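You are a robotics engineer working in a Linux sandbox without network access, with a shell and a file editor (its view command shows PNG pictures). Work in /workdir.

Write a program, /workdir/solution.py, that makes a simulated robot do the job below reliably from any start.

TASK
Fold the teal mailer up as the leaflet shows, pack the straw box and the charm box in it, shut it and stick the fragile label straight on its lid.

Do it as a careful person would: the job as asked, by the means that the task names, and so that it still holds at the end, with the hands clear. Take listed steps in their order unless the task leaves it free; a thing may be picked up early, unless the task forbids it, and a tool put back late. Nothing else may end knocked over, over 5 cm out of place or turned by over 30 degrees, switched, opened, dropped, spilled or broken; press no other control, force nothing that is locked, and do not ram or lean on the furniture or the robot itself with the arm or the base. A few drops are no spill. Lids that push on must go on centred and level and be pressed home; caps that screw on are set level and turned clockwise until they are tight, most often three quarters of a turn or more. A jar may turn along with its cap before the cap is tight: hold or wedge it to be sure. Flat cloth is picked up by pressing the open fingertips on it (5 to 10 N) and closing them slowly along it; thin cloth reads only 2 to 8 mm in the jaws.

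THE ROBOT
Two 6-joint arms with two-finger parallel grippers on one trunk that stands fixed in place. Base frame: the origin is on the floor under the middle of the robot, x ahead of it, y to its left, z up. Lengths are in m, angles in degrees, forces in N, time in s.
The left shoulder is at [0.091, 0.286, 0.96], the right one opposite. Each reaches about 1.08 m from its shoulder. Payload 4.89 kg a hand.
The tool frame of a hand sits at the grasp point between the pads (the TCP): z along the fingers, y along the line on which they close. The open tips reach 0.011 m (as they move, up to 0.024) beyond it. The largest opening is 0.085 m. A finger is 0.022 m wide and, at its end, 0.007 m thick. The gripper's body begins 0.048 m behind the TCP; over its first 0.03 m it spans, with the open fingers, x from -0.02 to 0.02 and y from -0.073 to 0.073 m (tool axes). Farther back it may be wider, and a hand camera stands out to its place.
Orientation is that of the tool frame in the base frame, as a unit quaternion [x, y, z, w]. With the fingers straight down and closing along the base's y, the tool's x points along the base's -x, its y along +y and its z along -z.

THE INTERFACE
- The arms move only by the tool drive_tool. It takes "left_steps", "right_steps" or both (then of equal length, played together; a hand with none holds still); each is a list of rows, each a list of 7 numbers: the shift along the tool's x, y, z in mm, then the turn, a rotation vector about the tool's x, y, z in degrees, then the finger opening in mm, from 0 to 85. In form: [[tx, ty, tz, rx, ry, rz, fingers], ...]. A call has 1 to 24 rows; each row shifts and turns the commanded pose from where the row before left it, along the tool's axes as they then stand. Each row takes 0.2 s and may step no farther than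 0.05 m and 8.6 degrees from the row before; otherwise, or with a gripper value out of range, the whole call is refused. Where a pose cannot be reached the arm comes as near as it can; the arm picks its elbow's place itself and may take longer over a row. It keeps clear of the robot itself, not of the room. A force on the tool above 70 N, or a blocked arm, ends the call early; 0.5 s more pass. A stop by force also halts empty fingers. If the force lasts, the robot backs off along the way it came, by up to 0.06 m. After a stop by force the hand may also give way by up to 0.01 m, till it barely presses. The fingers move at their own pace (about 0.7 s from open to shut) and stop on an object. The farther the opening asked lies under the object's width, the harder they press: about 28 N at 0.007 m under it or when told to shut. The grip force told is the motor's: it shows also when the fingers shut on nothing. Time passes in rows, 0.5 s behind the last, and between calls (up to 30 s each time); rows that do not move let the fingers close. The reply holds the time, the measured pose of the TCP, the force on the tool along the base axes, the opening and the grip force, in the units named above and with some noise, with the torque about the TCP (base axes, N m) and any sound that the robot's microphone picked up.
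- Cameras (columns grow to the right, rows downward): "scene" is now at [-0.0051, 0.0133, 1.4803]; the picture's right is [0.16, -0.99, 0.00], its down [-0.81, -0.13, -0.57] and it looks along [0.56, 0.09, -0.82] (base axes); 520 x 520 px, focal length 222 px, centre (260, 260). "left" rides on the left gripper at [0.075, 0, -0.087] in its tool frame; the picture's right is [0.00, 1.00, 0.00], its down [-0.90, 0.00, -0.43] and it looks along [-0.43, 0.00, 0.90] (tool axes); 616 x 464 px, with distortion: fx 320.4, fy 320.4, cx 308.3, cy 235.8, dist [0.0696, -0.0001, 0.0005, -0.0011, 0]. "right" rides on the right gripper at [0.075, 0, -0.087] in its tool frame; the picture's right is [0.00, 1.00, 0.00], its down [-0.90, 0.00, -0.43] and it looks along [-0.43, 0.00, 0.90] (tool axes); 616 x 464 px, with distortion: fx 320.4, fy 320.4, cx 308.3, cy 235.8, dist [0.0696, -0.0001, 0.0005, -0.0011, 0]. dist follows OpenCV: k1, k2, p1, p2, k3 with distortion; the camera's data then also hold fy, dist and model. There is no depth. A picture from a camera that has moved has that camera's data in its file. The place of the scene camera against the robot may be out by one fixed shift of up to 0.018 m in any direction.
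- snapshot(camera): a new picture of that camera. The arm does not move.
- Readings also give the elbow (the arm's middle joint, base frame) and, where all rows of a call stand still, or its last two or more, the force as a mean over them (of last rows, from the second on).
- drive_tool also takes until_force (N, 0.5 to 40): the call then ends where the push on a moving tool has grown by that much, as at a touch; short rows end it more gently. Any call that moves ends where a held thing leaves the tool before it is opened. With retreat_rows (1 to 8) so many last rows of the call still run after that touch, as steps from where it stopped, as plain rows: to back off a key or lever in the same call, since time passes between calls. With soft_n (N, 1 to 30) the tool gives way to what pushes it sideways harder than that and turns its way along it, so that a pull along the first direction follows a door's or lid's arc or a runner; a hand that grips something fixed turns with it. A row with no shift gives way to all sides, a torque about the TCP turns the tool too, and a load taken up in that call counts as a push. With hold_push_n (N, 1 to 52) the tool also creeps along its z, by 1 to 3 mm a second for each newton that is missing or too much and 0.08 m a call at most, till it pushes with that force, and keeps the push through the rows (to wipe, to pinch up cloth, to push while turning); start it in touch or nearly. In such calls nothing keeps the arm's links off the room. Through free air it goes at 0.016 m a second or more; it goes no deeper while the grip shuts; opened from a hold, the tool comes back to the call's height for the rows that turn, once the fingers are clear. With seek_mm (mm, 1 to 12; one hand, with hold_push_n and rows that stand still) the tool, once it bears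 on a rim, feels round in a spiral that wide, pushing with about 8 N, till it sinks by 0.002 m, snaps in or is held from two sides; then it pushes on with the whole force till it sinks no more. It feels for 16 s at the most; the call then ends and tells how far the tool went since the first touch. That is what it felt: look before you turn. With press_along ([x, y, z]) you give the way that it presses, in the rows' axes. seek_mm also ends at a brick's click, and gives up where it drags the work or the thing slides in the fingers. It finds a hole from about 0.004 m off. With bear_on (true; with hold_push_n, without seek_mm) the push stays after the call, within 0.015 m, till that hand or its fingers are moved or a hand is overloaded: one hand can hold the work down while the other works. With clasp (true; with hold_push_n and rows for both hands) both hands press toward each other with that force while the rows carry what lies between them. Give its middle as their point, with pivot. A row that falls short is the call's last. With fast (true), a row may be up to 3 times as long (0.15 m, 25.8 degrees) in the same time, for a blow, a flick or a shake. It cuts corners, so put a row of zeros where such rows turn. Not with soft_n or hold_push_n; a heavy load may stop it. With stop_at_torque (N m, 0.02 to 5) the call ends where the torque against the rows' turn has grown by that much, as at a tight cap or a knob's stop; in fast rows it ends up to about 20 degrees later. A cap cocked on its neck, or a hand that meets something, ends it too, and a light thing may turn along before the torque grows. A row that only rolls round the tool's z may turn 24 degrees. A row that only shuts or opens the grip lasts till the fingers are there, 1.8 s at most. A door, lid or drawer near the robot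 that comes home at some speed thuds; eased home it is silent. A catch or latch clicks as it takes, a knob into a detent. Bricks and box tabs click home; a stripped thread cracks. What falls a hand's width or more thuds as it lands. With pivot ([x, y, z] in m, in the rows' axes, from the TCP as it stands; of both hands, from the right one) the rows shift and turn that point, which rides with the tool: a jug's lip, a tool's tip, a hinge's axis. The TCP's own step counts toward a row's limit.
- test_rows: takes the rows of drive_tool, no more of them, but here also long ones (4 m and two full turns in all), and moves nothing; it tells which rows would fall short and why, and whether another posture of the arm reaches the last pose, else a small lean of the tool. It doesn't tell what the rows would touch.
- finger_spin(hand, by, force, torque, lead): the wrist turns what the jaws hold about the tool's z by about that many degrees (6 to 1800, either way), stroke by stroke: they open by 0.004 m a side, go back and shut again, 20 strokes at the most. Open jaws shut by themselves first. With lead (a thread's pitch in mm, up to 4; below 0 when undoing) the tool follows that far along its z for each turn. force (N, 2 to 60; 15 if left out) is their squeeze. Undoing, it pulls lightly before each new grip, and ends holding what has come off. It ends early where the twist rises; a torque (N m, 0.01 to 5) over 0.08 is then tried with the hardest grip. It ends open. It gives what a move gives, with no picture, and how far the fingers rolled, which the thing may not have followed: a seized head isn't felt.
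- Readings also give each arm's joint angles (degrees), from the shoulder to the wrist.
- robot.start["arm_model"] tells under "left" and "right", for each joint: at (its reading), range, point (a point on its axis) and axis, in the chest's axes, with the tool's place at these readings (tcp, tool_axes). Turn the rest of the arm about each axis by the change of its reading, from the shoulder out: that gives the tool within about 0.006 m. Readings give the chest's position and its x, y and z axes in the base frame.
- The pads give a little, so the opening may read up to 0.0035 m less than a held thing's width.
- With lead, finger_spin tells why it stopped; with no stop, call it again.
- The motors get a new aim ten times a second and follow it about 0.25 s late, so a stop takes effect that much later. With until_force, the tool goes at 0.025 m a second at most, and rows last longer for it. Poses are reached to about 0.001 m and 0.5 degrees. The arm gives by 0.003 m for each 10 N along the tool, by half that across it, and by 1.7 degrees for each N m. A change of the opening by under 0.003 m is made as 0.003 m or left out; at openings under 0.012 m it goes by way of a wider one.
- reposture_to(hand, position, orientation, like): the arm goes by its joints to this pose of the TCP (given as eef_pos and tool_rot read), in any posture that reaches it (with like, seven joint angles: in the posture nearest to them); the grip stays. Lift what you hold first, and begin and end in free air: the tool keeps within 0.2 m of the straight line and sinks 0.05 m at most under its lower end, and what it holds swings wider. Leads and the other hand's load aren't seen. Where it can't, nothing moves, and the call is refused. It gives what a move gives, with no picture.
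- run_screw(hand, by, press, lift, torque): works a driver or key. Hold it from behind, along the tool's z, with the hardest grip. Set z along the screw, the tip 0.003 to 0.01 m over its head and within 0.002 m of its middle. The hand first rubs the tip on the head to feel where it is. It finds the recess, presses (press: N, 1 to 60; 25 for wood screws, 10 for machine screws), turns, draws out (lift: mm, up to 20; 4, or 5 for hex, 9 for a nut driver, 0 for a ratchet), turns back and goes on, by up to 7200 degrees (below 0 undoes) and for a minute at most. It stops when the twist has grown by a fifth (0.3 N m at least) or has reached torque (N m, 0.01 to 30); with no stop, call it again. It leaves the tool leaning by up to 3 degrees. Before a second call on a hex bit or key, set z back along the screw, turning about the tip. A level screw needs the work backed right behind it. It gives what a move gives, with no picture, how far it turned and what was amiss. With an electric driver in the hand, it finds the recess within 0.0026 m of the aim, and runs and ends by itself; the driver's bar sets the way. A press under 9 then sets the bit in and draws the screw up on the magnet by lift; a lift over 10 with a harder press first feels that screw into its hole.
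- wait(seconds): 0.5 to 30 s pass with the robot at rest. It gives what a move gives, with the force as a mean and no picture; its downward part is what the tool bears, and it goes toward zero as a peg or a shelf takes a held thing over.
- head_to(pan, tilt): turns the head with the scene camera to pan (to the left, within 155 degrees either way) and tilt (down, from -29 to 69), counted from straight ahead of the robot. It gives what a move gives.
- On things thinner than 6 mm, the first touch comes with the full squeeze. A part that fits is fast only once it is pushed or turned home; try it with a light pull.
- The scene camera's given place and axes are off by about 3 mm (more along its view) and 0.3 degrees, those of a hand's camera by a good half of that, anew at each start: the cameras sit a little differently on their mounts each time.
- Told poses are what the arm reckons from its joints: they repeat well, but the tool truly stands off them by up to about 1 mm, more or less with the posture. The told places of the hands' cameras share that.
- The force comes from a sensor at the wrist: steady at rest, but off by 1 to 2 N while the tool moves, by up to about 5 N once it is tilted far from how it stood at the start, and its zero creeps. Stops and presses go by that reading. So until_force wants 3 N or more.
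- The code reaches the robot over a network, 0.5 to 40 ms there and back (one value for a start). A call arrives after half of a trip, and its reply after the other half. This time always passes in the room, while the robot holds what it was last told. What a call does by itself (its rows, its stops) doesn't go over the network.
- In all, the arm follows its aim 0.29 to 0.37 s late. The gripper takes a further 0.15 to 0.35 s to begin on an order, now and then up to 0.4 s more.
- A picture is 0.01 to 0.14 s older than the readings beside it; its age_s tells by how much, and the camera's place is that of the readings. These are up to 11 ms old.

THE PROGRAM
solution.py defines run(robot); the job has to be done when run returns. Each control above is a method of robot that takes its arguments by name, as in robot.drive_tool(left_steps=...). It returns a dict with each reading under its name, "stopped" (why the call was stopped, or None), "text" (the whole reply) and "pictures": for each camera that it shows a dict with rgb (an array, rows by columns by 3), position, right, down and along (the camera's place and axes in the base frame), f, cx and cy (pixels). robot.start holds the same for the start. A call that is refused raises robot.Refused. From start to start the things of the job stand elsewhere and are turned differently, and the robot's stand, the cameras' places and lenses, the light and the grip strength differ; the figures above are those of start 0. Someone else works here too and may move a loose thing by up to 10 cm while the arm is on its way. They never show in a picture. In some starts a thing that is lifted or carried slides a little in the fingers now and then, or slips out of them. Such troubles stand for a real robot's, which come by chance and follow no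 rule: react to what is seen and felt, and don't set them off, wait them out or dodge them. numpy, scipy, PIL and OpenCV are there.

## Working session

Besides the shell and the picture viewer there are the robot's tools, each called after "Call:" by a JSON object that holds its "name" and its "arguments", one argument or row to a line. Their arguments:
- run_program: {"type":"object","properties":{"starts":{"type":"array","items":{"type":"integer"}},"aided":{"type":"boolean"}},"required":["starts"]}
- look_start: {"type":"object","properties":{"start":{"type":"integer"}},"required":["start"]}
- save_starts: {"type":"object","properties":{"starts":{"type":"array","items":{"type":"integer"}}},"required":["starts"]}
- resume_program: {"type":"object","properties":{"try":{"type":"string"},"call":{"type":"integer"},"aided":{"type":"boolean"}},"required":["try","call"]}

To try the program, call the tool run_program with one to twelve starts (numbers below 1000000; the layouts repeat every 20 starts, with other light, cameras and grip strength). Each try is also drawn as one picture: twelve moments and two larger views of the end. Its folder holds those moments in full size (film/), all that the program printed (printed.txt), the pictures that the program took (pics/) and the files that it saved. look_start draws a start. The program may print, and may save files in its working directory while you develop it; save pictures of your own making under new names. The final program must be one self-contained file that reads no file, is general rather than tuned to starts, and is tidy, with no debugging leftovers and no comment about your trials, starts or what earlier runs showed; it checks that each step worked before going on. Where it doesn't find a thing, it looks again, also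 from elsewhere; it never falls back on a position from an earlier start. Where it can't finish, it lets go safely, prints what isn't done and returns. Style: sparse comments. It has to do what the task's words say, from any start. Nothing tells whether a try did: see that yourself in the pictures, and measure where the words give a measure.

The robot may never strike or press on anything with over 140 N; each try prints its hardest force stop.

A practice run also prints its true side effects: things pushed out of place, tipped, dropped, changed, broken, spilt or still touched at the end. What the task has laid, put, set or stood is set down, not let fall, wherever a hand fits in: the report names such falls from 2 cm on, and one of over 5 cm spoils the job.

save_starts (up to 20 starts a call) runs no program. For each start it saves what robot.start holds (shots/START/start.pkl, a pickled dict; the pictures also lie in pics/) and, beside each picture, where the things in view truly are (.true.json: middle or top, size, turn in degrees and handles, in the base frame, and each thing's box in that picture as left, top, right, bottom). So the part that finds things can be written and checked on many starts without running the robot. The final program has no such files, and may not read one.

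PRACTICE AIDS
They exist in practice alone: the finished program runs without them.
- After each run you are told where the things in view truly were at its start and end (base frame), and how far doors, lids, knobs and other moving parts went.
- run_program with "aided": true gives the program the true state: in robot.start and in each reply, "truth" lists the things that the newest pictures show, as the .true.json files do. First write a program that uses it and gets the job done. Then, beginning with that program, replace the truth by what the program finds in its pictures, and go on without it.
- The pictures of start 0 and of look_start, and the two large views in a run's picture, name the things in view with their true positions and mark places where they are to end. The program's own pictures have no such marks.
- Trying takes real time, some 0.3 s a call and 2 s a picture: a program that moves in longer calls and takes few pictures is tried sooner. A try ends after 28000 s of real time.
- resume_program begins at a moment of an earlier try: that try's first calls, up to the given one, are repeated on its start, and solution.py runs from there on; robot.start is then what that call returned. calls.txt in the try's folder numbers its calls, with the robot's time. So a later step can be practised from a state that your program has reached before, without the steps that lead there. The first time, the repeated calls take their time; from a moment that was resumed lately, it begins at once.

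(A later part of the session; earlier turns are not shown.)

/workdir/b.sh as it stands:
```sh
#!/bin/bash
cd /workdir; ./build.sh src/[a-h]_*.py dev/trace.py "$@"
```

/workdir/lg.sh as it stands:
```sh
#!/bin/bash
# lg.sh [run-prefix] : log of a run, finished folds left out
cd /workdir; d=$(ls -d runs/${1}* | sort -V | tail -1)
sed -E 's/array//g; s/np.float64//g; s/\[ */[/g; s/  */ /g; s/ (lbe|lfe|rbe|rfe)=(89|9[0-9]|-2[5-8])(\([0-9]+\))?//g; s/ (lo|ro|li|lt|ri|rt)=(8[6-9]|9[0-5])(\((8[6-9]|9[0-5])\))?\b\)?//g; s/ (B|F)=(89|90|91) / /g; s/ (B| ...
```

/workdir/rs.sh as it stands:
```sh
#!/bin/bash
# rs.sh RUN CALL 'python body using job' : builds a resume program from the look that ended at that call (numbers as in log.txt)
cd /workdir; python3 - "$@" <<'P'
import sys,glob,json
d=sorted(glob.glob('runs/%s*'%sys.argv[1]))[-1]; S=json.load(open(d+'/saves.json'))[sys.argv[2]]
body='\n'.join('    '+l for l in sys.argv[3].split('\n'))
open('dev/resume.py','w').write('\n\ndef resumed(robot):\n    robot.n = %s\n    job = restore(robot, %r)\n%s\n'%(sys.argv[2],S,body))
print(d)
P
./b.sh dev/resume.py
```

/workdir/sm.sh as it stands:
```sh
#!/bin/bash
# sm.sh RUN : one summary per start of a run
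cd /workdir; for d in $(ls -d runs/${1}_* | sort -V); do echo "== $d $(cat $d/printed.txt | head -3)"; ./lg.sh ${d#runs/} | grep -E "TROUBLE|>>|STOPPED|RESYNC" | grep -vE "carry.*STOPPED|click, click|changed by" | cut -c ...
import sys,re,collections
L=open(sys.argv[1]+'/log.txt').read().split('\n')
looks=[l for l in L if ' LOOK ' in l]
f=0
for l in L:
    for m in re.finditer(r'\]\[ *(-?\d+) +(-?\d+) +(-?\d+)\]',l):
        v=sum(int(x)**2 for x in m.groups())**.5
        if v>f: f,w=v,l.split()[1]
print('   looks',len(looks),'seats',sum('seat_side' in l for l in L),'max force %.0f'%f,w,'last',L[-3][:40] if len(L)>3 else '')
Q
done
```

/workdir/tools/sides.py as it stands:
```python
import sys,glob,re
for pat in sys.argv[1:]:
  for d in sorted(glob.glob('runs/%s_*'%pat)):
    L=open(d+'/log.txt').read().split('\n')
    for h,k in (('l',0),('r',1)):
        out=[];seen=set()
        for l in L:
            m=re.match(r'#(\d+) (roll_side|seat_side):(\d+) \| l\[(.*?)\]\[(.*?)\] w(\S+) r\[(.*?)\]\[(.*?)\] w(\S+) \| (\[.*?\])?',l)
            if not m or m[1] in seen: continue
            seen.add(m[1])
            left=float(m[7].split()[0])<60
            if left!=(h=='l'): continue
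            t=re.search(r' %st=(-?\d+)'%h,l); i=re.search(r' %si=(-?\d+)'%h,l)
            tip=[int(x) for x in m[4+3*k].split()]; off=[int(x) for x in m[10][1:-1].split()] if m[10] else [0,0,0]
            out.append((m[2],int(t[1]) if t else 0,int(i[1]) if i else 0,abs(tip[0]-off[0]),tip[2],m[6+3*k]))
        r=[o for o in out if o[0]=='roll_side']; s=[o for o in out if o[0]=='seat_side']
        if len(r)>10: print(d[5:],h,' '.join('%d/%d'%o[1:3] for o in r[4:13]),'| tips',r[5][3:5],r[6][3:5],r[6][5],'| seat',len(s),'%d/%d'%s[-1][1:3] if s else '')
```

Call:
{"name": "run_program", "arguments": {
  "starts": [52,54,55,56,59,46,50,57],
  "aided": true
}}

```text
start 52: the program ran to its end; ended at 674 s after 337 calls; force stops 0; side effects: none; picture: runs/078_start52/film.png
truly, at the start (base frame, m): teal mailer middle [0.573, -0.019, 0.741], turned -99.0 degrees; straw box middle [0.635, 0.299, 0.749], turned -102.0 degrees; teal mailer inside top [0.577, -0.019, 0.743], turned -99.0 degrees; charm box middle [0.74, 0.298, 0.75], turned -88.0 degrees; fragile label middle [0.673, -0.435, 0.815], turned -77.0 degrees; label feeder middle [0.71, -0.427, 0.777], turned -77.0 degrees; teal mailer right back ear middle [0.648, -0.167, 0.741], turned to 0.0 degrees (shut 90.0, open 0.0); teal mailer right lid wing middle [0.749, -0.17, 0.741], turned to 0.0 degrees (shut 90.0, open 0.0); teal mailer right inner wall middle [0.539, -0.228, 0.741], turned to 0.0 degrees (shut 90.0, open 0.0); teal mailer right wall top middle [0.545, -0.193, 0.741], turned to 0.0 degrees (shut 90.0, open 0.0); teal mailer right outer wall middle [0.551, -0.158, 0.741], turned to 0.0 degrees (shut 90.0, open 0.0); teal mailer left inner wall middle [0.607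, 0.191, 0.741], turned to 0.0 degrees (shut 90.0, open 0.0); teal mailer left wall top middle [0.602, 0.156, 0.741], turned to 0.0 degrees (shut 90.0, open 0.0); teal mailer lid middle [0.767, -0.05, 0.741], turned to -0.0 degrees (shut 90.0, open 0.0); teal mailer left outer wall middle [0.596, 0.121, 0.741], turned to 0.0 degrees (shut 90.0, open 0.0); teal mailer back wall middle [0.671, -0.034, 0.741], turned to -0.0 degrees (shut 90.0, open 0.0)
truly, at the end (base frame, m): fragile label middle [0.567, -0.103, 0.806], turned -92.0 degrees; teal mailer right wall top middle [0.561, -0.192, 0.806], turned to 93.0 degrees (shut 90.0, open 0.0); teal mailer left wall top middle [0.577, 0.018, 0.806], turned to 90.5 degrees (shut 90.0, open 0.0); teal mailer right outer wall middle [0.561, -0.195, 0.774], turned to 89.6 degrees (shut 90.0, open 0.0); teal mailer left outer wall middle [0.577, 0.021, 0.774], turned to 89.6 degrees (shut 90.0, open 0.0); teal mailer right lid wing middle [0.563, -0.18, 0.78], turned to 99.8 degrees (shut 90.0, open 0.0); teal mailer right inner wall middle [0.562, -0.188, 0.774], turned to 86.3 degrees (shut 90.0, open 0.0); teal mailer left lid wing middle [0.576, 0.006, 0.78], turned to 99.1 degrees (shut 90.0, open 0.0); teal mailer left inner wall middle [0.576, 0.014, 0.774], turned to 88.8 degrees (shut 90.0, open 0.0); teal mailer lid middle [0.57, -0.087, 0.804], turned to 91.5 degrees (shut 90.0, open 0.0); teal mailer front wall middle [0.502, -0.082, 0.774], turned to 89.4 degrees (shut 90.0, open 0.0); teal mailer tuck flap middle [0.506, -0.083, 0.773], turned to 88.1 degrees (shut 90.0, open 0.0); teal mailer back wall middle [0.635, -0.092, 0.774], turned to 90.6 degrees (shut 90.0, open 0.0); label feeder middle [0.71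, -0.427, 0.777], turned -78.0 degrees
truly, parts that move: teal mailer right back ear turns from 90 (shut) to 0 (open) degrees: 0 at the start, -60.2 to 166.1 on the way, 89.6 at the end; teal mailer right lid wing turns from 90 (shut) to 0 (open) degrees: 0 at the start, 0 to 169.8 on the way, 99.8 at the end; teal mailer right inner wall turns from 90 (shut) to 0 (open) degrees: 0 at the start, 0 to 109.1 on the way, 86.3 at the end; teal mailer right wall top turns from 90 (shut) to 0 (open) degrees: 0 at the start, -0.3 to 98.8 on the way, 93 at the end; teal mailer right outer wall turns from 90 (shut) to 0 (open) degrees: 0 at the start, -0.1 to 90.5 on the way, 89.6 at the end; teal mailer left inner wall turns from 90 (shut) to 0 (open) degrees: 0 at the start, -0.1 to 114.3 on the way, 88.8 at the end; teal mailer left wall top turns from 90 (shut) to 0 (open) degrees: 0 at the start, -0.1 to 93.2 on the way, 90.5 at the end; teal mailer lid turns from 90 (shut) to 0 (open) degrees: -0 at the start, -2 to 91.5 on the way, 91.5 at the end

start 54: the program ran to its end; ended at 649 s after 324 calls; force stops 0; side effects: none; picture: runs/078_start54/film.png
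truly, at the start (base frame, m): teal mailer middle [0.705, -0.138, 0.741], turned -112.0 degrees; straw box middle [0.66, 0.268, 0.749], turned -96.0 degrees; teal mailer inside top [0.709, -0.14, 0.743], turned -112.0 degrees; charm box middle [0.789, 0.211, 0.75], turned -66.0 degrees; fragile label middle [0.695, -0.46, 0.815], turned -101.0 degrees; label feeder middle [0.732, -0.468, 0.777], turned -101.0 degrees; teal mailer right inner wall middle [0.625, -0.335, 0.741], turned to 0.0 degrees (shut 90.0, open 0.0); teal mailer right wall top middle [0.639, -0.302, 0.741], turned to 0.0 degrees (shut 90.0, open 0.0); teal mailer right outer wall middle [0.652, -0.269, 0.741], turned to 0.0 degrees (shut 90.0, open 0.0); teal mailer left front ear middle [0.666, 0.023, 0.741], turned to -0.0 degrees (shut 90.0, open 0.0); teal mailer right back ear middle [0.745, -0.3, 0.741], turned to 0.0 degrees (shut 90.0, open 0.0); teal mailer left inner wall middle [0.785, 0.058, 0.741], turned to 0.0 degrees (shut 90.0, open 0.0); teal mailer left wall top middle [0.772, 0.025, 0.741], turned to 0.0 degrees (shut 90.0, open 0.0); teal mailer right front ear middle [0.564, -0.226, 0.741], turned to -0.0 degrees (shut 90.0, open 0.0); teal mailer left outer wall middle [0.759, -0.008, 0.741], turned to 0.0 degrees (shut 90.0, open 0.0); teal mailer right lid wing middle [0.843, -0.325, 0.741], turned to 0.0 degrees (shut 90.0, open 0.0)
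truly, at the end (base frame, m): fragile label middle [0.623, -0.12, 0.806], turned -90.0 degrees; teal mailer left wall top middle [0.629, 0.005, 0.806], turned to 92.3 degrees (shut 90.0, open 0.0); teal mailer right wall top middle [0.621, -0.205, 0.806], turned to 93.0 degrees (shut 90.0, open 0.0); teal mailer left outer wall middle [0.629, 0.008, 0.774], turned to 89.6 degrees (shut 90.0, open 0.0); teal mailer right outer wall middle [0.621, -0.208, 0.774], turned to 89.6 degrees (shut 90.0, open 0.0); teal mailer left lid wing middle [0.629, -0.007, 0.78], turned to 98.7 degrees (shut 90.0, open 0.0); teal mailer right lid wing middle [0.622, -0.193, 0.78], turned to 99.2 degrees (shut 90.0, open 0.0); teal mailer left inner wall middle [0.629, 0.001, 0.774], turned to 87.0 degrees (shut 90.0, open 0.0); teal mailer right inner wall middle [0.621, -0.201, 0.774], turned to 86.3 degrees (shut 90.0, open 0.0); teal mailer lid middle [0.626, -0.1, 0.804], turned to 91.5 degrees (shut 90.0, open 0.0); teal mailer front wall middle [0.558, -0.098, 0.774], turned to 89.4 degrees (shut 90.0, open 0.0); teal mailer tuck flap middle [0.561, -0.098, 0.773], turned to 88.1 degrees (shut 90.0, open 0.0); label feeder middle [0.732, -0.468, 0.777], turned -101.0 degrees; teal mailer back wall middle [0.691, -0.102, 0.774], turned to 90.6 degrees (shut 90.0, open 0.0)
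truly, parts that move: teal mailer right inner wall turns from 90 (shut) to 0 (open) degrees: 0 at the start, 0 to 109.4 on the way, 86.3 at the end; teal mailer right wall top turns from 90 (shut) to 0 (open) degrees: 0 at the start, -0.3 to 98.1 on the way, 93 at the end; teal mailer right outer wall turns from 90 (shut) to 0 (open) degrees: 0 at the start, -0.1 to 90.6 on the way, 89.6 at the end; teal mailer left front ear turns from 90 (shut) to 0 (open) degrees: -0 at the start, -9.9 to 165.8 on the way, 89.6 at the end; teal mailer right back ear turns from 90 (shut) to 0 (open) degrees: 0 at the start, -54.1 to 167.5 on the way, 89.6 at the end; teal mailer left inner wall turns from 90 (shut) to 0 (open) degrees: 0 at the start, 0 to 109.6 on the way, 87 at the end; teal mailer left wall top turns from 90 (shut) to 0 (open) degrees: 0 at the start, 0 to 98.4 on the way, 92.3 at the end; teal mailer right front ear turns from 90 (shut) to 0 (open) degrees: -0 at the start, -9.9 to 164 on the way, 89.6 at the end

start 55: the program ran to its end; ended at 651 s after 324 calls; force stops 0; side effects: none; picture: runs/078_start55/film.png
truly, at the start (base frame, m): teal mailer middle [0.664, -0.01, 0.741], turned -97.0 degrees; straw box middle [0.663, 0.371, 0.749], turned -106.0 degrees; teal mailer inside top [0.668, -0.01, 0.743], turned -97.0 degrees; charm box middle [0.761, 0.339, 0.75], turned -115.0 degrees; fragile label middle [0.707, -0.349, 0.815], turned -88.0 degrees; teal mailer right inner wall middle [0.639, -0.22, 0.741], turned to 0.0 degrees (shut 90.0, open 0.0); teal mailer right wall top middle [0.643, -0.185, 0.741], turned to 0.0 degrees (shut 90.0, open 0.0); teal mailer left inner wall middle [0.69, 0.201, 0.741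], turned to 0.0 degrees (shut 90.0, open 0.0); teal mailer right outer wall middle [0.647, -0.15, 0.741], turned to 0.0 degrees (shut 90.0, open 0.0); teal mailer right front ear middle [0.551, -0.132, 0.741], turned to -0.0 degrees (shut 90.0, open 0.0); label feeder middle [0.745, -0.348, 0.777], turned -88.0 degrees; teal mailer left front ear middle [0.583, 0.136, 0.741], turned to -0.0 degrees (shut 90.0, open 0.0); teal mailer left wall top middle [0.685, 0.166, 0.741], turned to 0.0 degrees (shut 90.0, open 0.0); teal mailer left outer wall middle [0.681, 0.13, 0.741], turned to 0.0 degrees (shut 90.0, open 0.0); teal mailer right back ear middle [0.745, -0.155, 0.741], turned to 0.0 degrees (shut 90.0, open 0.0); teal mailer left back ear middle [0.777, 0.113, 0.741], turned to 0.0 degrees (shut 90.0, open 0.0)
truly, at the end (base frame, m): fragile label middle [0.644, -0.006, 0.806], turned -92.0 degrees; teal mailer right wall top middle [0.641, -0.093, 0.806], turned to 93.2 degrees (shut 90.0, open 0.0); teal mailer left wall top middle [0.651, 0.117, 0.806], turned to 91.9 degrees (shut 90.0, open 0.0); teal mailer right outer wall middle [0.641, -0.096, 0.774], turned to 89.6 degrees (shut 90.0, open 0.0); teal mailer left outer wall middle [0.651, 0.121, 0.774], turned to 89.6 degrees (shut 90.0, open 0.0); teal mailer right lid wing middle [0.642, -0.081, 0.78], turned to 97.8 degrees (shut 90.0, open 0.0); teal mailer right inner wall middle [0.641, -0.089, 0.774], turned to 86.2 degrees (shut 90.0, open 0.0); teal mailer left lid wing middle [0.651, 0.105, 0.78], turned to 100.0 degrees (shut 90.0, open 0.0); teal mailer left inner wall middle [0.651, 0.113, 0.774], turned to 87.5 degrees (shut 90.0, open 0.0); teal mailer lid middle [0.647, 0.012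, 0.804], turned to 91.5 degrees (shut 90.0, open 0.0); teal mailer front wall middle [0.579, 0.015, 0.774], turned to 89.5 degrees (shut 90.0, open 0.0); teal mailer tuck flap middle [0.582, 0.015, 0.773], turned to 88.1 degrees (shut 90.0, open 0.0); label feeder middle [0.745, -0.347, 0.777], turned -88.0 degrees; teal mailer back wall middle [0.712, 0.009, 0.774], turned to 90.6 degrees (shut 90.0, open 0.0)
truly, parts that move: teal mailer right inner wall turns from 90 (shut) to 0 (open) degrees: 0 at the start, 0 to 110.8 on the way, 86.2 at the end; teal mailer right wall top turns from 90 (shut) to 0 (open) degrees: 0 at the start, -0.3 to 98.2 on the way, 93.2 at the end; teal mailer left inner wall turns from 90 (shut) to 0 (open) degrees: 0 at the start, 0 to 109.4 on the way, 87.5 at the end; teal mailer right outer wall turns from 90 (shut) to 0 (open) degrees: 0 at the start, -0.1 to 90.6 on the way, 89.6 at the end; teal mailer right front ear turns from 90 (shut) to 0 (open) degrees: -0 at the start, -10.2 to 165.4 on the way, 89.6 at the end; teal mailer left front ear turns from 90 (shut) to 0 (open) degrees: -0 at the start, -10.2 to 163.2 on the way, 89.6 at the end; teal mailer left wall top turns from 90 (shut) to 0 (open) degrees: 0 at the start, 0 to 98 on the way, 91.9 at the end; teal mailer left outer wall turns from 90 (shut) to 0 (open) degrees: 0 at the start, -0.2 to 90.6 on the way, 89.6 at the end

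start 56: the program ran to its end; ended at 696 s after 343 calls; force stops 0; side effects: none; picture: runs/078_start56/film.png
truly, at the start (base frame, m): teal mailer middle [0.697, -0.058, 0.741], turned -110.0 degrees; straw box middle [0.688, 0.285, 0.749], turned -93.0 degrees; teal mailer inside top [0.7, -0.059, 0.743], turned -110.0 degrees; charm box middle [0.76, 0.261, 0.75], turned -96.0 degrees; fragile label middle [0.714, -0.43, 0.815], turned -93.0 degrees; teal mailer right inner wall middle [0.624, -0.257, 0.741], turned to 0.0 degrees (shut 90.0, open 0.0); teal mailer right wall top middle [0.636, -0.224, 0.741], turned to 0.0 degrees (shut 90.0, open 0.0); teal mailer right outer wall middle [0.649, -0.19, 0.741], turned to 0.0 degrees (shut 90.0, open 0.0); label feeder middle [0.752, -0.432, 0.777], turned -93.0 degrees; teal mailer left front ear middle [0.65, 0.102, 0.741], turned to -0.0 degrees (shut 90.0, open 0.0); teal mailer left inner wall middle [0.769, 0.142, 0.741], turned to 0.0 degrees (shut 90.0, open 0.0); teal mailer right front ear middle [0.559, -0.151, 0.741], turned to -0.0 degrees (shut 90.0, open 0.0); teal mailer right back ear middle [0.743, -0.218, 0.741], turned to 0.0 degrees (shut 90.0, open 0.0); teal mailer left wall top middle [0.757, 0.109, 0.741], turned to 0.0 degrees (shut 90.0, open 0.0); teal mailer left outer wall middle [0.744, 0.075, 0.741], turned to 0.0 degrees (shut 90.0, open 0.0); teal t-shirt middle [0.903, 0.49, 0.772], its own corners (two of the hem, then the upper outer ends) [[0.824, 0.485, 0.741], [0.896, 0.493, 0.741], [0.952, 0.391, 0.741], [0.848, 0.566, 0.741]], the middle of its top edge [0.987, 0.467, 0.745], 20% lying open
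truly, at the end (base frame, m): fragile label middle [0.617, -0.096, 0.806], turned -90.0 degrees; teal mailer left wall top middle [0.621, 0.029, 0.806], turned to 91.7 degrees (shut 90.0, open 0.0); teal mailer right wall top middle [0.616, -0.182, 0.806], turned to 93.8 degrees (shut 90.0, open 0.0); teal mailer left outer wall middle [0.621, 0.032, 0.774], turned to 89.6 degrees (shut 90.0, open 0.0); teal mailer right outer wall middle [0.616, -0.185, 0.774], turned to 89.6 degrees (shut 90.0, open 0.0); teal mailer left lid wing middle [0.621, 0.017, 0.78], turned to 99.0 degrees (shut 90.0, open 0.0); teal mailer left inner wall middle [0.621, 0.025, 0.774], turned to 87.7 degrees (shut 90.0, open 0.0); teal mailer right lid wing middle [0.617, -0.17, 0.78], turned to 98.7 degrees (shut 90.0, open 0.0); teal mailer right inner wall middle [0.616, -0.178, 0.774], turned to 85.6 degrees (shut 90.0, open 0.0); teal mailer lid middle [0.619, -0.077, 0.804], turned to 91.5 degrees (shut 90.0, open 0.0); teal mailer front wall middle [0.552, -0.075, 0.774], turned to 89.4 degrees (shut 90.0, open 0.0); teal mailer tuck flap middle [0.555, -0.075, 0.773], turned to 88.1 degrees (shut 90.0, open 0.0); label feeder middle [0.752, -0.432, 0.777], turned -93.0 degrees; teal mailer back wall middle [0.685, -0.078, 0.774], turned to 90.6 degrees (shut 90.0, open 0.0)
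truly, parts that move: teal mailer right inner wall turns from 90 (shut) to 0 (open) degrees: 0 at the start, 0 to 100.1 on the way, 85.6 at the end; teal mailer right wall top turns from 90 (shut) to 0 (open) degrees: 0 at the start, -0.3 to 98.8 on the way, 93.8 at the end; teal mailer right outer wall turns from 90 (shut) to 0 (open) degrees: 0 at the start, -0.1 to 90.5 on the way, 89.6 at the end; teal mailer left front ear turns from 90 (shut) to 0 (open) degrees: -0 at the start, -8.7 to 162.5 on the way, 89.6 at the end; teal mailer left inner wall turns from 90 (shut) to 0 (open) degrees: 0 at the start, 0 to 111.7 on the way, 87.7 at the end; teal mailer right front ear turns from 90 (shut) to 0 (open) degrees: -0 at the start, -8.7 to 163.2 on the way, 89.6 at the end; teal mailer right back ear turns from 90 (shut) to 0 (open) degrees: 0 at the start, -55.2 to 166.1 on the way, 89.6 at the end; teal mailer left wall top turns from 90 (shut) to 0 (open) degrees: 0 at the start, 0 to 97.6 on the way, 91.7 at the end

start 59: the program ran to its end; ended at 699 s after 365 calls; force stops 0; side effects: none; picture: runs/078_start59/film.png
truly, at the start (base frame, m): teal mailer middle [0.719, -0.037, 0.741], turned -127.0 degrees; straw box middle [0.637, 0.347, 0.749], turned -74.0 degrees; teal mailer inside top [0.723, -0.039, 0.743], turned -127.0 degrees; charm box middle [0.744, 0.37, 0.75], turned -95.0 degrees; fragile label middle [0.692, -0.36, 0.815], turned -106.0 degrees; teal mailer right back ear middle [0.715, -0.203, 0.741], turned to 0.0 degrees (shut 90.0, open 0.0); teal mailer right outer wall middle [0.634, -0.149, 0.741], turned to 0.0 degrees (shut 90.0, open 0.0); teal mailer right wall top middle [0.612, -0.177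, 0.741], turned to 0.0 degrees (shut 90.0, open 0.0); teal mailer right inner wall middle [0.591, -0.205, 0.741], turned to 0.0 degrees (shut 90.0, open 0.0); label feeder middle [0.728, -0.37, 0.777], turned -106.0 degrees; teal mailer right lid wing middle [0.803, -0.253, 0.741], turned to 0.0 degrees (shut 90.0, open 0.0); teal mailer back wall middle [0.798, -0.097, 0.741], turned to -0.0 degrees (shut 90.0, open 0.0); teal mailer right front ear middle [0.56, -0.085, 0.741], turned to -0.0 degrees (shut 90.0, open 0.0); teal mailer lid middle [0.876, -0.156, 0.741], turned to 0.0 degrees (shut 90.0, open 0.0); teal mailer front wall middle [0.641, 0.023, 0.741], turned to 0.0 degrees (shut 90.0, open 0.0); teal mailer tuck flap middle [0.95, -0.213, 0.741], turned to -0.0 degrees (shut 90.0, open 0.0)
truly, at the end (base frame, m): fragile label middle [0.571, -0.032, 0.806], turned -89.0 degrees; teal mailer right wall top middle [0.574, -0.116, 0.806], turned to 93.4 degrees (shut 90.0, open 0.0); teal mailer left wall top middle [0.572, 0.094, 0.806], turned to 92.0 degrees (shut 90.0, open 0.0); teal mailer right outer wall middle [0.574, -0.12, 0.774], turned to 89.6 degrees (shut 90.0, open 0.0); teal mailer left outer wall middle [0.572, 0.097, 0.774], turned to 89.6 degrees (shut 90.0, open 0.0); teal mailer right lid wing middle [0.574, -0.104, 0.78], turned to 99.2 degrees (shut 90.0, open 0.0); teal mailer right inner wall middle [0.574, -0.113, 0.774], turned to 85.9 degrees (shut 90.0, open 0.0); teal mailer left lid wing middle [0.573, 0.082, 0.78], turned to 98.7 degrees (shut 90.0, open 0.0); teal mailer left inner wall middle [0.572, 0.09, 0.774], turned to 87.4 degrees (shut 90.0, open 0.0); teal mailer lid middle [0.574, -0.011, 0.804], turned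 to 91.5 degrees (shut 90.0, open 0.0); teal mailer front wall middle [0.506, -0.012, 0.774], turned to 89.5 degrees (shut 90.0, open 0.0); teal mailer tuck flap middle [0.509, -0.012, 0.773], turned to 88.1 degrees (shut 90.0, open 0.0); teal mailer back wall middle [0.639, -0.011, 0.774], turned to 90.6 degrees (shut 90.0, open 0.0); label feeder middle [0.728, -0.37, 0.777], turned -106.0 degrees
truly, parts that move: teal mailer right back ear turns from 90 (shut) to 0 (open) degrees: 0 at the start, -57.2 to 167 on the way, 89.6 at the end; teal mailer right outer wall turns from 90 (shut) to 0 (open) degrees: 0 at the start, -0.1 to 90.6 on the way, 89.6 at the end; teal mailer right wall top turns from 90 (shut) to 0 (open) degrees: 0 at the start, -0.3 to 98.2 on the way, 93.4 at the end; teal mailer right inner wall turns from 90 (shut) to 0 (open) degrees: 0 at the start, 0 to 109.5 on the way, 85.9 at the end; teal mailer right lid wing turns from 90 (shut) to 0 (open) degrees: 0 at the start, 0 to 168.9 on the way, 99.2 at the end; teal mailer back wall turns from 90 (shut) to 0 (open) degrees: -0 at the start, -0 to 156 on the way, 90.6 at the end; teal mailer right front ear turns from 90 (shut) to 0 (open) degrees: -0 at the start, -10.7 to 164.1 on the way, 89.6 at the end; teal mailer lid turns from 90 (shut) to 0 (open) degrees: 0 at the start, -1.3 to 91.5 on the way, 91.5 at the end

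start 46: the program ran to its end; ended at 642 s after 322 calls; force stops 0; side effects: none; picture: runs/078_start46/film.png
truly, at the start (base frame, m): teal mailer middle [0.547, -0.01, 0.741], turned -60.0 degrees; straw box middle [0.523, 0.354, 0.749], turned -92.0 degrees; teal mailer inside top [0.55, -0.008, 0.743], turned -60.0 degrees; charm box middle [0.628, 0.352, 0.75], turned -81.0 degrees; fragile label middle [0.578, -0.358, 0.815], turned -76.0 degrees; teal mailer right front ear middle [0.529, -0.176, 0.741], turned to -0.0 degrees (shut 90.0, open 0.0); teal mailer right outer wall middle [0.617, -0.132, 0.741], turned to 0.0 degrees (shut 90.0, open 0.0); teal mailer right wall top middle [0.635, -0.163, 0.741], turned to 0.0 degrees (shut 90.0, open 0.0); teal mailer front wall middle [0.461, -0.059, 0.741], turned to 0.0 degrees (shut 90.0, open 0.0); teal mailer right inner wall middle [0.652, -0.194, 0.741], turned to 0.0 degrees (shut 90.0, open 0.0); teal mailer right back ear middle [0.699, -0.078, 0.741], turned to 0.0 degrees (shut 90.0, open 0.0); teal mailer back wall middle [0.633, 0.04, 0.741], turned to -0.0 degrees (shut 90.0, open 0.0); teal mailer left lid wing middle [0.658, 0.194, 0.741], turned to 0.0 degrees (shut 90.0, open 0.0); label feeder middle [0.615, -0.349, 0.777], turned -76.0 degrees; teal mailer left back ear middle [0.564, 0.156, 0.741], turned to 0.0 degrees (shut 90.0, open 0.0); teal mailer left front ear middle [0.395, 0.058, 0.741], turned to -0.0 degrees (shut 90.0, open 0.0)
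truly, at the end (base frame, m): fragile label middle [0.475, -0.003, 0.806], turned -87.0 degrees; teal mailer right wall top middle [0.48, -0.091, 0.806], turned to 94.1 degrees (shut 90.0, open 0.0); teal mailer left wall top middle [0.471, 0.119, 0.806], turned to 91.5 degrees (shut 90.0, open 0.0); teal mailer right outer wall middle [0.48, -0.094, 0.774], turned to 89.6 degrees (shut 90.0, open 0.0); teal mailer right lid wing middle [0.48, -0.079, 0.78], turned to 98.7 degrees (shut 90.0, open 0.0); teal mailer right inner wall middle [0.48, -0.087, 0.774], turned to 85.2 degrees (shut 90.0, open 0.0); teal mailer left outer wall middle [0.471, 0.123, 0.774], turned to 89.6 degrees (shut 90.0, open 0.0); teal mailer left lid wing middle [0.472, 0.108, 0.78], turned to 98.5 degrees (shut 90.0, open 0.0); teal mailer left inner wall middle [0.471, 0.116, 0.774], turned to 87.9 degrees (shut 90.0, open 0.0); teal mailer lid middle [0.476, 0.014, 0.804], turned to 91.5 degrees (shut 90.0, open 0.0); teal mailer front wall middle [0.409, 0.011, 0.774], turned to 89.4 degrees (shut 90.0, open 0.0); teal mailer tuck flap middle [0.412, 0.011, 0.773], turned to 88.1 degrees (shut 90.0, open 0.0); label feeder middle [0.615, -0.349, 0.777], turned -76.0 degrees; teal mailer back wall middle [0.542, 0.017, 0.774], turned to 90.6 degrees (shut 90.0, open 0.0)
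truly, parts that move: teal mailer right front ear turns from 90 (shut) to 0 (open) degrees: -0 at the start, -9.6 to 166 on the way, 89.6 at the end; teal mailer right outer wall turns from 90 (shut) to 0 (open) degrees: 0 at the start, 0 to 90.5 on the way, 89.6 at the end; teal mailer right wall top turns from 90 (shut) to 0 (open) degrees: 0 at the start, -0.3 to 99.1 on the way, 94.1 at the end; teal mailer front wall turns from 90 (shut) to 0 (open) degrees: 0 at the start, 0 to 139.5 on the way, 89.4 at the end; teal mailer right inner wall turns from 90 (shut) to 0 (open) degrees: 0 at the start, 0 to 109.7 on the way, 85.2 at the end; teal mailer right back ear turns from 90 (shut) to 0 (open) degrees: 0 at the start, -58.2 to 165.9 on the way, 89.6 at the end; teal mailer back wall turns from 90 (shut) to 0 (open) degrees: -0 at the start, -0 to 156.2 on the way, 90.6 at the end; teal mailer left lid wing turns from 90 (shut) to 0 (open) degrees: 0 at the start, 0 to 167.8 on the way, 98.5 at the end

start 50: the program ran to its end; ended at 649 s after 322 calls; force stops 0; side effects: none; picture: runs/078_start50/film.png
truly, at the start (base frame, m): teal mailer middle [0.615, 0.034, 0.741], turned -86.0 degrees; straw box middle [0.574, 0.397, 0.749], turned -69.0 degrees; teal mailer inside top [0.619, 0.035, 0.743], turned -86.0 degrees; charm box middle [0.681, 0.387, 0.75], turned -95.0 degrees; fragile label middle [0.612, -0.296, 0.815], turned -103.0 degrees; teal mailer right wall top middle [0.629, -0.142, 0.741], turned to 0.0 degrees (shut 90.0, open 0.0); teal mailer right outer wall middle [0.626, -0.106, 0.741], turned to 0.0 degrees (shut 90.0, open 0.0); teal mailer right inner wall middle [0.631, -0.177, 0.741], turned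 to 0.0 degrees (shut 90.0, open 0.0); teal mailer right back ear middle [0.723, -0.093, 0.741], turned to 0.0 degrees (shut 90.0, open 0.0); teal mailer right front ear middle [0.528, -0.108, 0.741], turned to -0.0 degrees (shut 90.0, open 0.0); label feeder middle [0.649, -0.305, 0.777], turned -103.0 degrees; teal mailer back wall middle [0.714, 0.042, 0.741], turned to -0.0 degrees (shut 90.0, open 0.0); teal mailer front wall middle [0.517, 0.027, 0.741], turned to 0.0 degrees (shut 90.0, open 0.0); teal mailer right lid wing middle [0.822, -0.071, 0.741], turned to 0.0 degrees (shut 90.0, open 0.0); teal mailer lid middle [0.811, 0.049, 0.741], turned to 0.0 degrees (shut 90.0, open 0.0); teal t-shirt middle [0.803, 0.59, 0.772], its own corners (two of the hem, then the upper outer ends) [[0.724, 0.585, 0.741], [0.796, 0.593, 0.741], [0.852, 0.491, 0.741], [0.748, 0.666, 0.741]], the middle of its top edge [0.887, 0.567, 0.745], 20% lying open
truly, at the end (base frame, m): fragile label middle [0.52, 0.05, 0.806], turned -87.0 degrees; teal mailer right wall top middle [0.524, -0.037, 0.806], turned to 93.1 degrees (shut 90.0, open 0.0); teal mailer left wall top middle [0.517, 0.173, 0.806], turned to 91.1 degrees (shut 90.0, open 0.0); teal mailer right outer wall middle [0.524, -0.041, 0.774], turned to 89.6 degrees (shut 90.0, open 0.0); teal mailer left outer wall middle [0.517, 0.176, 0.774], turned to 89.6 degrees (shut 90.0, open 0.0); teal mailer right lid wing middle [0.524, -0.025, 0.78], turned to 98.9 degrees (shut 90.0, open 0.0); teal mailer right inner wall middle [0.524, -0.034, 0.774], turned to 86.3 degrees (shut 90.0, open 0.0); teal mailer left lid wing middle [0.518, 0.161, 0.78], turned to 98.6 degrees (shut 90.0, open 0.0); teal mailer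 left inner wall middle [0.517, 0.169, 0.774], turned to 88.3 degrees (shut 90.0, open 0.0); teal mailer lid middle [0.521, 0.068, 0.804], turned to 91.5 degrees (shut 90.0, open 0.0); teal mailer front wall middle [0.454, 0.066, 0.774], turned to 89.5 degrees (shut 90.0, open 0.0); teal mailer tuck flap middle [0.457, 0.066, 0.773], turned to 88.1 degrees (shut 90.0, open 0.0); label feeder middle [0.649, -0.305, 0.777], turned -103.0 degrees; teal mailer back wall middle [0.587, 0.07, 0.774], turned to 90.6 degrees (shut 90.0, open 0.0)
truly, parts that move: teal mailer right wall top turns from 90 (shut) to 0 (open) degrees: 0 at the start, -0.3 to 99 on the way, 93.1 at the end; teal mailer right outer wall turns from 90 (shut) to 0 (open) degrees: 0 at the start, 0 to 90.5 on the way, 89.6 at the end; teal mailer right inner wall turns from 90 (shut) to 0 (open) degrees: 0 at the start, 0 to 109.6 on the way, 86.3 at the end; teal mailer right back ear turns from 90 (shut) to 0 (open) degrees: 0 at the start, -58.7 to 165.9 on the way, 89.6 at the end; teal mailer right front ear turns from 90 (shut) to 0 (open) degrees: -0 at the start, -9.9 to 163.6 on the way, 90 at the end; teal mailer back wall turns from 90 (shut) to 0 (open) degrees: -0 at the start, -0 to 156.4 on the way, 90.6 at the end; teal mailer front wall turns from 90 (shut) to 0 (open) degrees: 0 at the start, 0 to 139.7 on the way, 89.5 at the end; teal mailer right lid wing turns from 90 (shut) to 0 (open) degrees: 0 at the start, 0 to 167.9 on the way, 98.9 at the end

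start 57: the program ran to its end; ended at 714 s after 342 calls; force stops 0; side effects: none; picture: runs/078_start57/film.png
truly, at the start (base frame, m): teal mailer middle [0.769, -0.003, 0.741], turned -23.0 degrees; straw box middle [0.727, 0.433, 0.749], turned -87.0 degrees; teal mailer inside top [0.771, 0.0, 0.743], turned -23.0 degrees; charm box middle [0.849, 0.391, 0.75], turned -115.0 degrees; fragile label middle [0.756, -0.328, 0.815], turned -83.0 degrees; teal mailer left lid wing middle [0.736, 0.226, 0.741], turned to 0.0 degrees (shut 90.0, open 0.0); teal mailer left front ear middle [0.607, -0.04, 0.741], turned to -0.0 degrees (shut 90.0, open 0.0); teal mailer left back ear middle [0.684, 0.14, 0.741], turned to 0.0 degrees (shut 90.0, open 0.0); teal mailer front wall middle [0.73, -0.094, 0.741], turned to 0.0 degrees (shut 90.0, open 0.0); teal mailer left outer wall middle [0.64, 0.052, 0.741], turned to -0.0 degrees (shut 90.0, open 0.0); teal mailer left wall top middle [0.607, 0.067, 0.741], turned to 0.0 degrees (shut 90.0, open 0.0); teal mailer left inner wall middle [0.574, 0.08, 0.741], turned to -0.0 degrees (shut 90.0, open 0.0); teal mailer tuck flap middle [0.884, 0.264, 0.741], turned to -0.0 degrees (shut 90.0, open 0.0); teal mailer lid middle [0.847, 0.177, 0.741], turned to 0.0 degrees (shut 90.0, open 0.0); label feeder middle [0.793, -0.324, 0.777], turned -83.0 degrees; teal mailer back wall middle [0.808, 0.088, 0.741], turned to -0.0 degrees (shut 90.0, open 0.0)
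truly, at the end (base frame, m): fragile label middle [0.655, 0.022, 0.806], turned -91.0 degrees; teal mailer right wall top middle [0.653, -0.064, 0.806], turned to 92.9 degrees (shut 90.0, open 0.0); teal mailer left wall top middle [0.663, 0.146, 0.807], turned to 88.3 degrees (shut 90.0, open 0.0); teal mailer right outer wall middle [0.653, -0.067, 0.774], turned to 89.6 degrees (shut 90.0, open 0.0); teal mailer right lid wing middle [0.654, -0.052, 0.78], turned to 98.8 degrees (shut 90.0, open 0.0); teal mailer left outer wall middle [0.663, 0.149, 0.774], turned to 89.6 degrees (shut 90.0, open 0.0); teal mailer right inner wall middle [0.653, -0.06, 0.774], turned to 86.5 degrees (shut 90.0, open 0.0); teal mailer left lid wing middle [0.663, 0.134, 0.78], turned to 98.7 degrees (shut 90.0, open 0.0); teal mailer left inner wall middle [0.663, 0.142, 0.775], turned to 91.1 degrees (shut 90.0, open 0.0); teal mailer lid middle [0.659, 0.041, 0.804], turned to 91.5 degrees (shut 90.0, open 0.0); teal mailer front wall middle [0.592, 0.044, 0.774], turned to 89.8 degrees (shut 90.0, open 0.0); teal mailer tuck flap middle [0.595, 0.044, 0.773], turned to 88.1 degrees (shut 90.0, open 0.0); teal mailer back wall middle [0.724, 0.038, 0.774], turned to 90.6 degrees (shut 90.0, open 0.0); label feeder middle [0.793, -0.324, 0.777], turned -83.0 degrees
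truly, parts that move: teal mailer left lid wing turns from 90 (shut) to 0 (open) degrees: 0 at the start, 0 to 168.1 on the way, 98.7 at the end; teal mailer left front ear turns from 90 (shut) to 0 (open) degrees: -0 at the start, -7.5 to 164 on the way, 89.6 at the end; teal mailer left back ear turns from 90 (shut) to 0 (open) degrees: 0 at the start, -56.2 to 166.1 on the way, 89.6 at the end; teal mailer front wall turns from 90 (shut) to 0 (open) degrees: 0 at the start, 0 to 138.4 on the way, 89.8 at the end; teal mailer left outer wall turns from 90 (shut) to 0 (open) degrees: -0 at the start, -0.2 to 90.6 on the way, 89.6 at the end; teal mailer left wall top turns from 90 (shut) to 0 (open) degrees: 0 at the start, -0.1 to 91.6 on the way, 88.3 at the end; teal mailer left inner wall turns from 90 (shut) to 0 (open) degrees: -0 at the start, -0.1 to 110.9 on the way, 91.1 at the end; teal mailer tuck flap turns from 90 (shut) to 0 (open) degrees: -0 at the start, -0 to 112.5 on the way, 88.1 at the end
```

```bash
cd /workdir && sed -i 's/click, click|changed by/click, click|changed by|held thing left/' sm.sh; ./sm.sh 078; python3 tools/sides.py 078 | cut -c5-
```

```text
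== runs/078_start46 
#137 RESYNC left [-1. 0.1 1.2] 0.4
#249 RESYNC left [0.2 0.7 -1.1] 0.2
   looks 25 seats 9 max force 33 fold_back:952 last #322 LOOK label_lid:1475 moved [ 1.3 -0.
== runs/078_start50 
#87 RESYNC left [0.7 -0.8 1.1] 0.2
#87 RESYNC right [0.7 1.1 0.5] 0.4
#122 RESYNC left [-0.9 0.5 -1.7] 0.4
#150 RESYNC left [-0.5 -1.2 -0.3] 0.3
   looks 25 seats 9 max force 33 fold_back:952 last #322 LOOK label_lid:1475 moved [0.  0.4]
== runs/078_start52 
#124 RESYNC left [-0.5 0.3 1.2] 0.6
   looks 26 seats 9 max force 30 fold_back:952 last #337 LOOK label_lid:1475 moved [0.9 0.6]
== runs/078_start54 
#88 RESYNC right [1.1 -0.3 0.6] 0.5
#249 RESYNC left [-0.8 0.7 -1.2] 0.3
   looks 25 seats 8 max force 30 fold_back:952 last #324 LOOK label_lid:1475 moved [0.4 0.4]
== runs/078_start55 
#105 RESYNC right [0.2 0.9 -1. ] 0.4
#129 RESYNC left [0.8 -0.8 -1.1] 0.2
#251 RESYNC left [-0.8 0.3 -1.2] 0.4
   looks 25 seats 8 max force 32 fold_back:952 last #324 LOOK label_lid:1475 moved [-0.1  0.
== runs/078_start56 
#128 RESYNC left [-0.6 -0.3 1.3] 0.4
#240 TROUBLE Failed('the charm box is not in the jaws') ['move_box', 'carry']
#281 RESYNC left [-0.8 1.1 -0.5] 0.4
#303 RESYNC right [1.5 0.2 1. ] 0.3
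   looks 26 seats 9 max force 29 fold_back:952 last #343 LOOK label_lid:1475 moved [0.6 0.9]
== runs/078_start57 
#134 RESYNC left [-1. -0.9 -0.6] 0.2
#188 RESYNC left [0.9 -0.2 1.1] 0.2
#280 RESYNC left [0.2 -1.6 -0.4] 0.2
#339 RESYNC left [0.5 1.4 0.3] 0.3
   looks 26 seats 10 max force 30 fold_back:952 last #342 LOOK label_lid:1475 moved [-0.1 -0.
== runs/078_start59 
#89 RESYNC right [1.3 -0.5 -0.2] 0.6
#286 RESYNC left [-0.3 -1.5 -1.2] 0.5
#291 RESYNC left [1.6 0.2 0.5] 0.1
#362 RESYNC left [-1. 0.4 -1. ] 0.5
   looks 28 seats 15 max force 30 fold_back:952 last #365 LOOK label_lid:1475 moved [ 5.1 -0.
start46 l 4/29 25/53 70/56 64/50 64/56 76/81 74/89 69/107 69/111 | tips (101, 64) (101, 55) 21.1/3 | seat 4 93/86
start46 r 6/31 36/45 75/48 73/40 75/42 99/56 99/59 78/90 70/110 | tips (99, 63) (99, 55) 21.7/4 | seat 4 94/85
start50 l 4/28 27/48 83/46 77/39 78/42 92/65 94/67 71/103 70/110 | tips (103, 65) (102, 55) 20.8/2 | seat 4 93/86
start50 r 5/32 33/48 74/51 71/44 72/46 99/56 99/59 78/90 70/110 | tips (99, 64) (99, 55) 22.0/3 | seat 4 93/86
start52 l 5/32 27/52 72/57 68/48 70/50 74/84 74/84 69/109 66/114 | tips (100, 65) (100, 56) 20.8/3 | seat 4 92/87
start52 r 6/29 33/47 79/46 75/39 78/41 99/57 99/57 73/98 71/109 | tips (100, 64) (100, 56) 20.8/2 | seat 4 94/86
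start54 l 5/30 31/48 79/48 75/40 77/42 98/57 98/60 75/95 70/110 | tips (100, 65) (100, 56) 21.2/3 | seat 4 93/86
start54 r 5/29 32/46 90/34 82/34 84/35 98/59 98/59 76/93 71/109 | tips (101, 64) (101, 55) 21.6/3 | seat 4 94/86
start55 l 4/29 28/50 82/46 77/40 78/42 98/58 98/61 71/102 71/109 | tips (101, 64) (101, 55) 20.0/2 | seat 4 94/86
start55 r 4/30 31/49 84/44 77/39 78/41 98/60 98/59 72/101 69/111 | tips (101, 64) (101, 54) 20.8/1 | seat 4 94/86
start56 l 5/33 33/51 82/48 76/41 77/43 97/60 98/60 70/103 68/112 | tips (100, 63) (100, 54) 20.4/2 | seat 4 93/86
start56 r 4/29 32/47 84/42 79/37 80/39 99/58 99/59 80/100 81/100 | tips (101, 64) (102, 55) 21.2/2 | seat 4 94/85
start57 l 4/28 22/51 74/56 69/47 71/50 87/71 90/70 70/106 69/111 | tips (102, 65) (102, 55) 20.6/3 | seat 4 90/89
start57 r 5/32 31/48 74/49 74/41 75/43 99/56 99/57 75/94 69/111 | tips (100, 65) (99, 56) 21.7/3 | seat 4 93/86
start59 l 5/33 33/50 83/48 75/43 77/45 98/58 98/62 75/95 70/110 | tips (100, 64) (101, 54) 21.2/2 | seat 11 93/86
start59 r 4/30 32/47 85/43 79/37 80/38 98/56 98/61 74/97 71/110 | tips (101, 64) (101, 55) 20.4/2 | seat 4 94/86
```

```bash
cd /workdir && awk '/^#23[0-9] |^#24[0-9] |^#25[0-9] |^#26[0-5] |>> 2[3-6]/' runs/078_start56/log.txt | sed -E 's/array//g; s/\[ */[/g; s/  */ /g; s/ r\[[^|]*\|.*//' | cut -c1-150; echo;  awk '/^#3[3-6][0-9] |>> 3[3-6]/' runs/078_start59/log.txt | sed -E 's/array//g; s/\[ */[/g; s/  */ /g; s/ B=.*//' | cut -c1-150
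```

```text
#230 nudge:1305 | l[0 3 11][0 -1 0] w44.8/0
#231 nudge:1306 | l[0 -21 130][0 0 0] w44.8/0
#232 peek:1311 | l[20 -25 190][0 0 0] w0.0/32
#235 LOOK peek:1312 moved [-0. 0.3] -0.0 err [1 -2 1] 0 t0 sup ['224/234', '37/38', '54/66'] 0.6s | B=90 F=90 lbe=90 lfe=90 li=88 lo=90 lt=91 rbe=90 r
#236 hover:1228 | l[-340 129 80][0 0 0] w85.2/0
#237 SPOT charm box (([-339.8, 127.8, 0. ]), -4.6) true (([-340. , 126.6, 9.8]), -4.9, 0)
#238 move_box:1289 | l[-340 128 31][0 0 0] w85.2/0
#239 move_box:1290 | l[-340 128 8][0 0 0] w85.2/0
#240 carry:1275 | l[-340 128 6][0 0 0] w62.4/0
#240 TROUBLE Failed('the charm box is not in the jaws') ['move_box', 'carry']
#241 withdraw:704 | l[-340 128 8][0 0 0] w70.4/0
#242 withdraw:705 | l[-340 128 58][0 0 0] w70.4/0
#243 withdraw:706 | l[-340 128 200][0 0 0] w70.4/0
#244 withdraw:705 | l[-340 128 200][0 0 0] w70.4/0
#245 withdraw:706 | l[-340 128 200][0 0 0] w70.4/0
#246 withdraw:708 | l[-206 -55 200][0 -1 0] w0.0/30
#247 withdraw:708 | l[-205 -55 200][0 -1 0] w0.0/30
#250 LOOK pack:1322 moved [2. -1.4] 0.1 err [-1 -1 1] -0 t0 sup ['269/277', '52/66', '54/68'] 0.6s | B=90 F=90 lbe=90 lfe=90 li=88 lo=90 lt=91 rbe=90 
#251 hover:1228 | l[-341 129 80][0 0 1] w85.2/0
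#252 SPOT charm box (([-329.4, 202.7, 0. ]), -4.5) true (([-329.2, 202.2, 9.8]), -4.0, 0)
#253 hover:1232 | l[-342 129 149][0 0 0] w85.2/0
#254 hover:1228 | l[-330 202 80][0 0 1] w85.2/0
#255 SPOT charm box (([-329.2, 202.5, 0. ]), -4.6) true (([-329.2, 202.2, 9.8]), -4.0, 0)
#256 move_box:1289 | l[-329 202 30][0 0 0] w85.2/0
#257 move_box:1290 | l[-329 202 8][0 0 0] w85.2/0
#258 carry:1275 | l[-329 202 7][0 0 0] w68.8/34
#259 carry:1275 | l[0 -20 86][0 0 0] w68.8/34
#260 carry:1275 | l[0 -17 11][0 0 0] w68.8/34
#261 lower:1285 | l[0 -17 14][0 0 0] w78.8/0
#262 lower:1286 | l[0 -22 111][0 0 0] w78.8/0
#263 peek:1311 | l[19 -25 191][0 0 0] w0.0/32

#330 shut:1207 | l[-88 78 21][-2 0 0] w0.0/21 r[-70 43 188][1 0 2] w50.8/1 | [0 -1 1] -0 t0
#331 shut:1208 | l[-88 78 21][-2 0 0] w0.0/21 r[-70 -39 93][0 0 2] w50.0/1 | [0 -1 1] -0 t0
#332 shut:1211 | l[-88 78 21][-2 0 0] w0.0/21 r[-70 -44 65][2 -3 9] w50.4/2 | [0 -1 1] 1 t0
#333 wait | l[-88 78 21][-2 0 0] w0.0/21 r[-70 -44 65][2 -2 9] w50.0/1 | [0 -1 1] 1 t0
#334 shut:1215 | l[-88 78 21][-2 0 -1] w0.0/21 r[-69 -27 116][1 0 -1] w49.6/0 | [0 -1 1] 1 t0
#335 let_go:693 | l[-200 69 149][-2 0 -1] w0.0/21 r[-70 -28 116][1 0 -1] w49.6/0 | [0 -1 1] 1 t0
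#336 park:638 | l[-205 -56 200][-1 0 -1] w0.0/21 r[205 -55 200][1 0 0] w0.0/23 | [0 -1 1] 1 t0 lbe=90 li=87 lo=90 lt=92 lw=99 L=91 rbe=90 ri=86 ro=90 
#339 LOOK shut_lid:1463 moved [0.6 -1.2] 0.3 err [-1 0 1] 1 t0 sup ['262/276', '48/60', '44/58'] 0.6s |
#340 hover:1228 | l[-206 -53 200][-1 0 -1] w0.0/21 r[362 149 205][1 0 -1] w0.0/23 |
#341 SPOT label (([353.1, 123.9, 75. ]), -16.0) true (([352. , 122.2, 74.9]), -15.3, 0)
#342 peel:1348 | l[-206 -53 200][-2 0 -1] w0.0/22 r[398 74 100][2 -1 1] w46.4/0 |
#343 peel:1349 | l[-206 -53 200][-1 0 -1] w0.0/21 r[369 83 82][3 -1 1] w46.4/0 |
#344 peel:1350 | l[-206 -53 200][-1 1 -1] w0.0/20 r[369 83 82][1 -1 1] w0.4/20 |
#345 peel:1351 | l[-206 -53 200][-1 1 -1] w0.0/21 r[369 83 107][2 -1 1] w0.4/20 |
#346 peel:1352 | l[-206 -53 200][-1 1 0] w0.0/21 r[366 73 162][2 -1 1] w0.4/20 |
#347 lay:1363 | l[-71 9 200][-2 1 0] w0.0/21 r[33 -36 142][2 -1 1] w0.4/20 |
#349 lay:1365 | l[-71 9 200][-1 1 0] w0.0/21 r[47 -36 74][2 -1 1] w0.4/20 |
#351 lay:1366 | l[8 -1 71][-2 -1 10] w0.0/18 r[47 -36 73][2 0 -4] w0.4/21 |
#352 lay:1367 | l[8 -1 71][1 -2 11] w0.0/18 r[206 -54 201][1 -1 0] w0.0/23 |
#353 lay:1368 | l[7 -2 95][-1 1 -1] w0.0/21 r[205 -54 200][1 -1 0] w0.0/22 |
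#354 rub_down:1378 | l[20 -2 68][0 0 0] w0.0/21 r[206 -54 200][1 -1 0] w0.0/22 |
#355 rub_down:1380 | l[20 -2 66][-1 -2 11] w0.0/21 r[205 -54 200][2 -1 0] w0.0/22 |
#358 rub_down:1383 | l[-11 -31 79][0 0 0] w0.0/21 r[205 -54 200][1 -1 0] w0.0/22 |
#359 rub_down:1384 | l[50 -1 189][0 0 -1] w0.0/21 r[205 -54 200][1 -1 0] w0.0/22 |
#361 park:638 | l[-206 -56 199][0 1 -1] w0.0/21 r[205 -54 200][1 0 -1] w0.0/22 |
#362 wait | l[-205 -56 199][0 0 0] w0.0/21 r[205 -54 200][1 -1 0] w0.0/23 |
#362 RESYNC left [-1. 0.4 -1. ] 0.5
#365 LOOK label_lid:1475 moved [5.1 -0.7] 0.9 err sup ['267/276', '49/55', '47/59'] 0.6s |
```

```bash
cd /workdir && ./rs.sh 078_start59 339 'peel(job)
job.view("right")
def over(angle, opening=0, out=0, up=0):
    point = vec(LABEL_AT - 45 + 60 * cos(angle), -36, LID_TOP + 1 + 60 * sin(angle) + up)
    return point - (14 + out) * PEELER[:, 2], PEELER, opening
job.go({"right": over(40, up=30), "left": ((-70, 10, 200), leaning(20, -90, 160), 0)}, carrying=True)
job.view("right"); job.view("left"); job.view("scene")
job.go({"left": ((40, 40, 260), leaning(0, -90), 0)})
job.view("left")
print([t for t in robot.truth.values() if "label" in t["name"]])'
```

```text
runs/078_start59
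```

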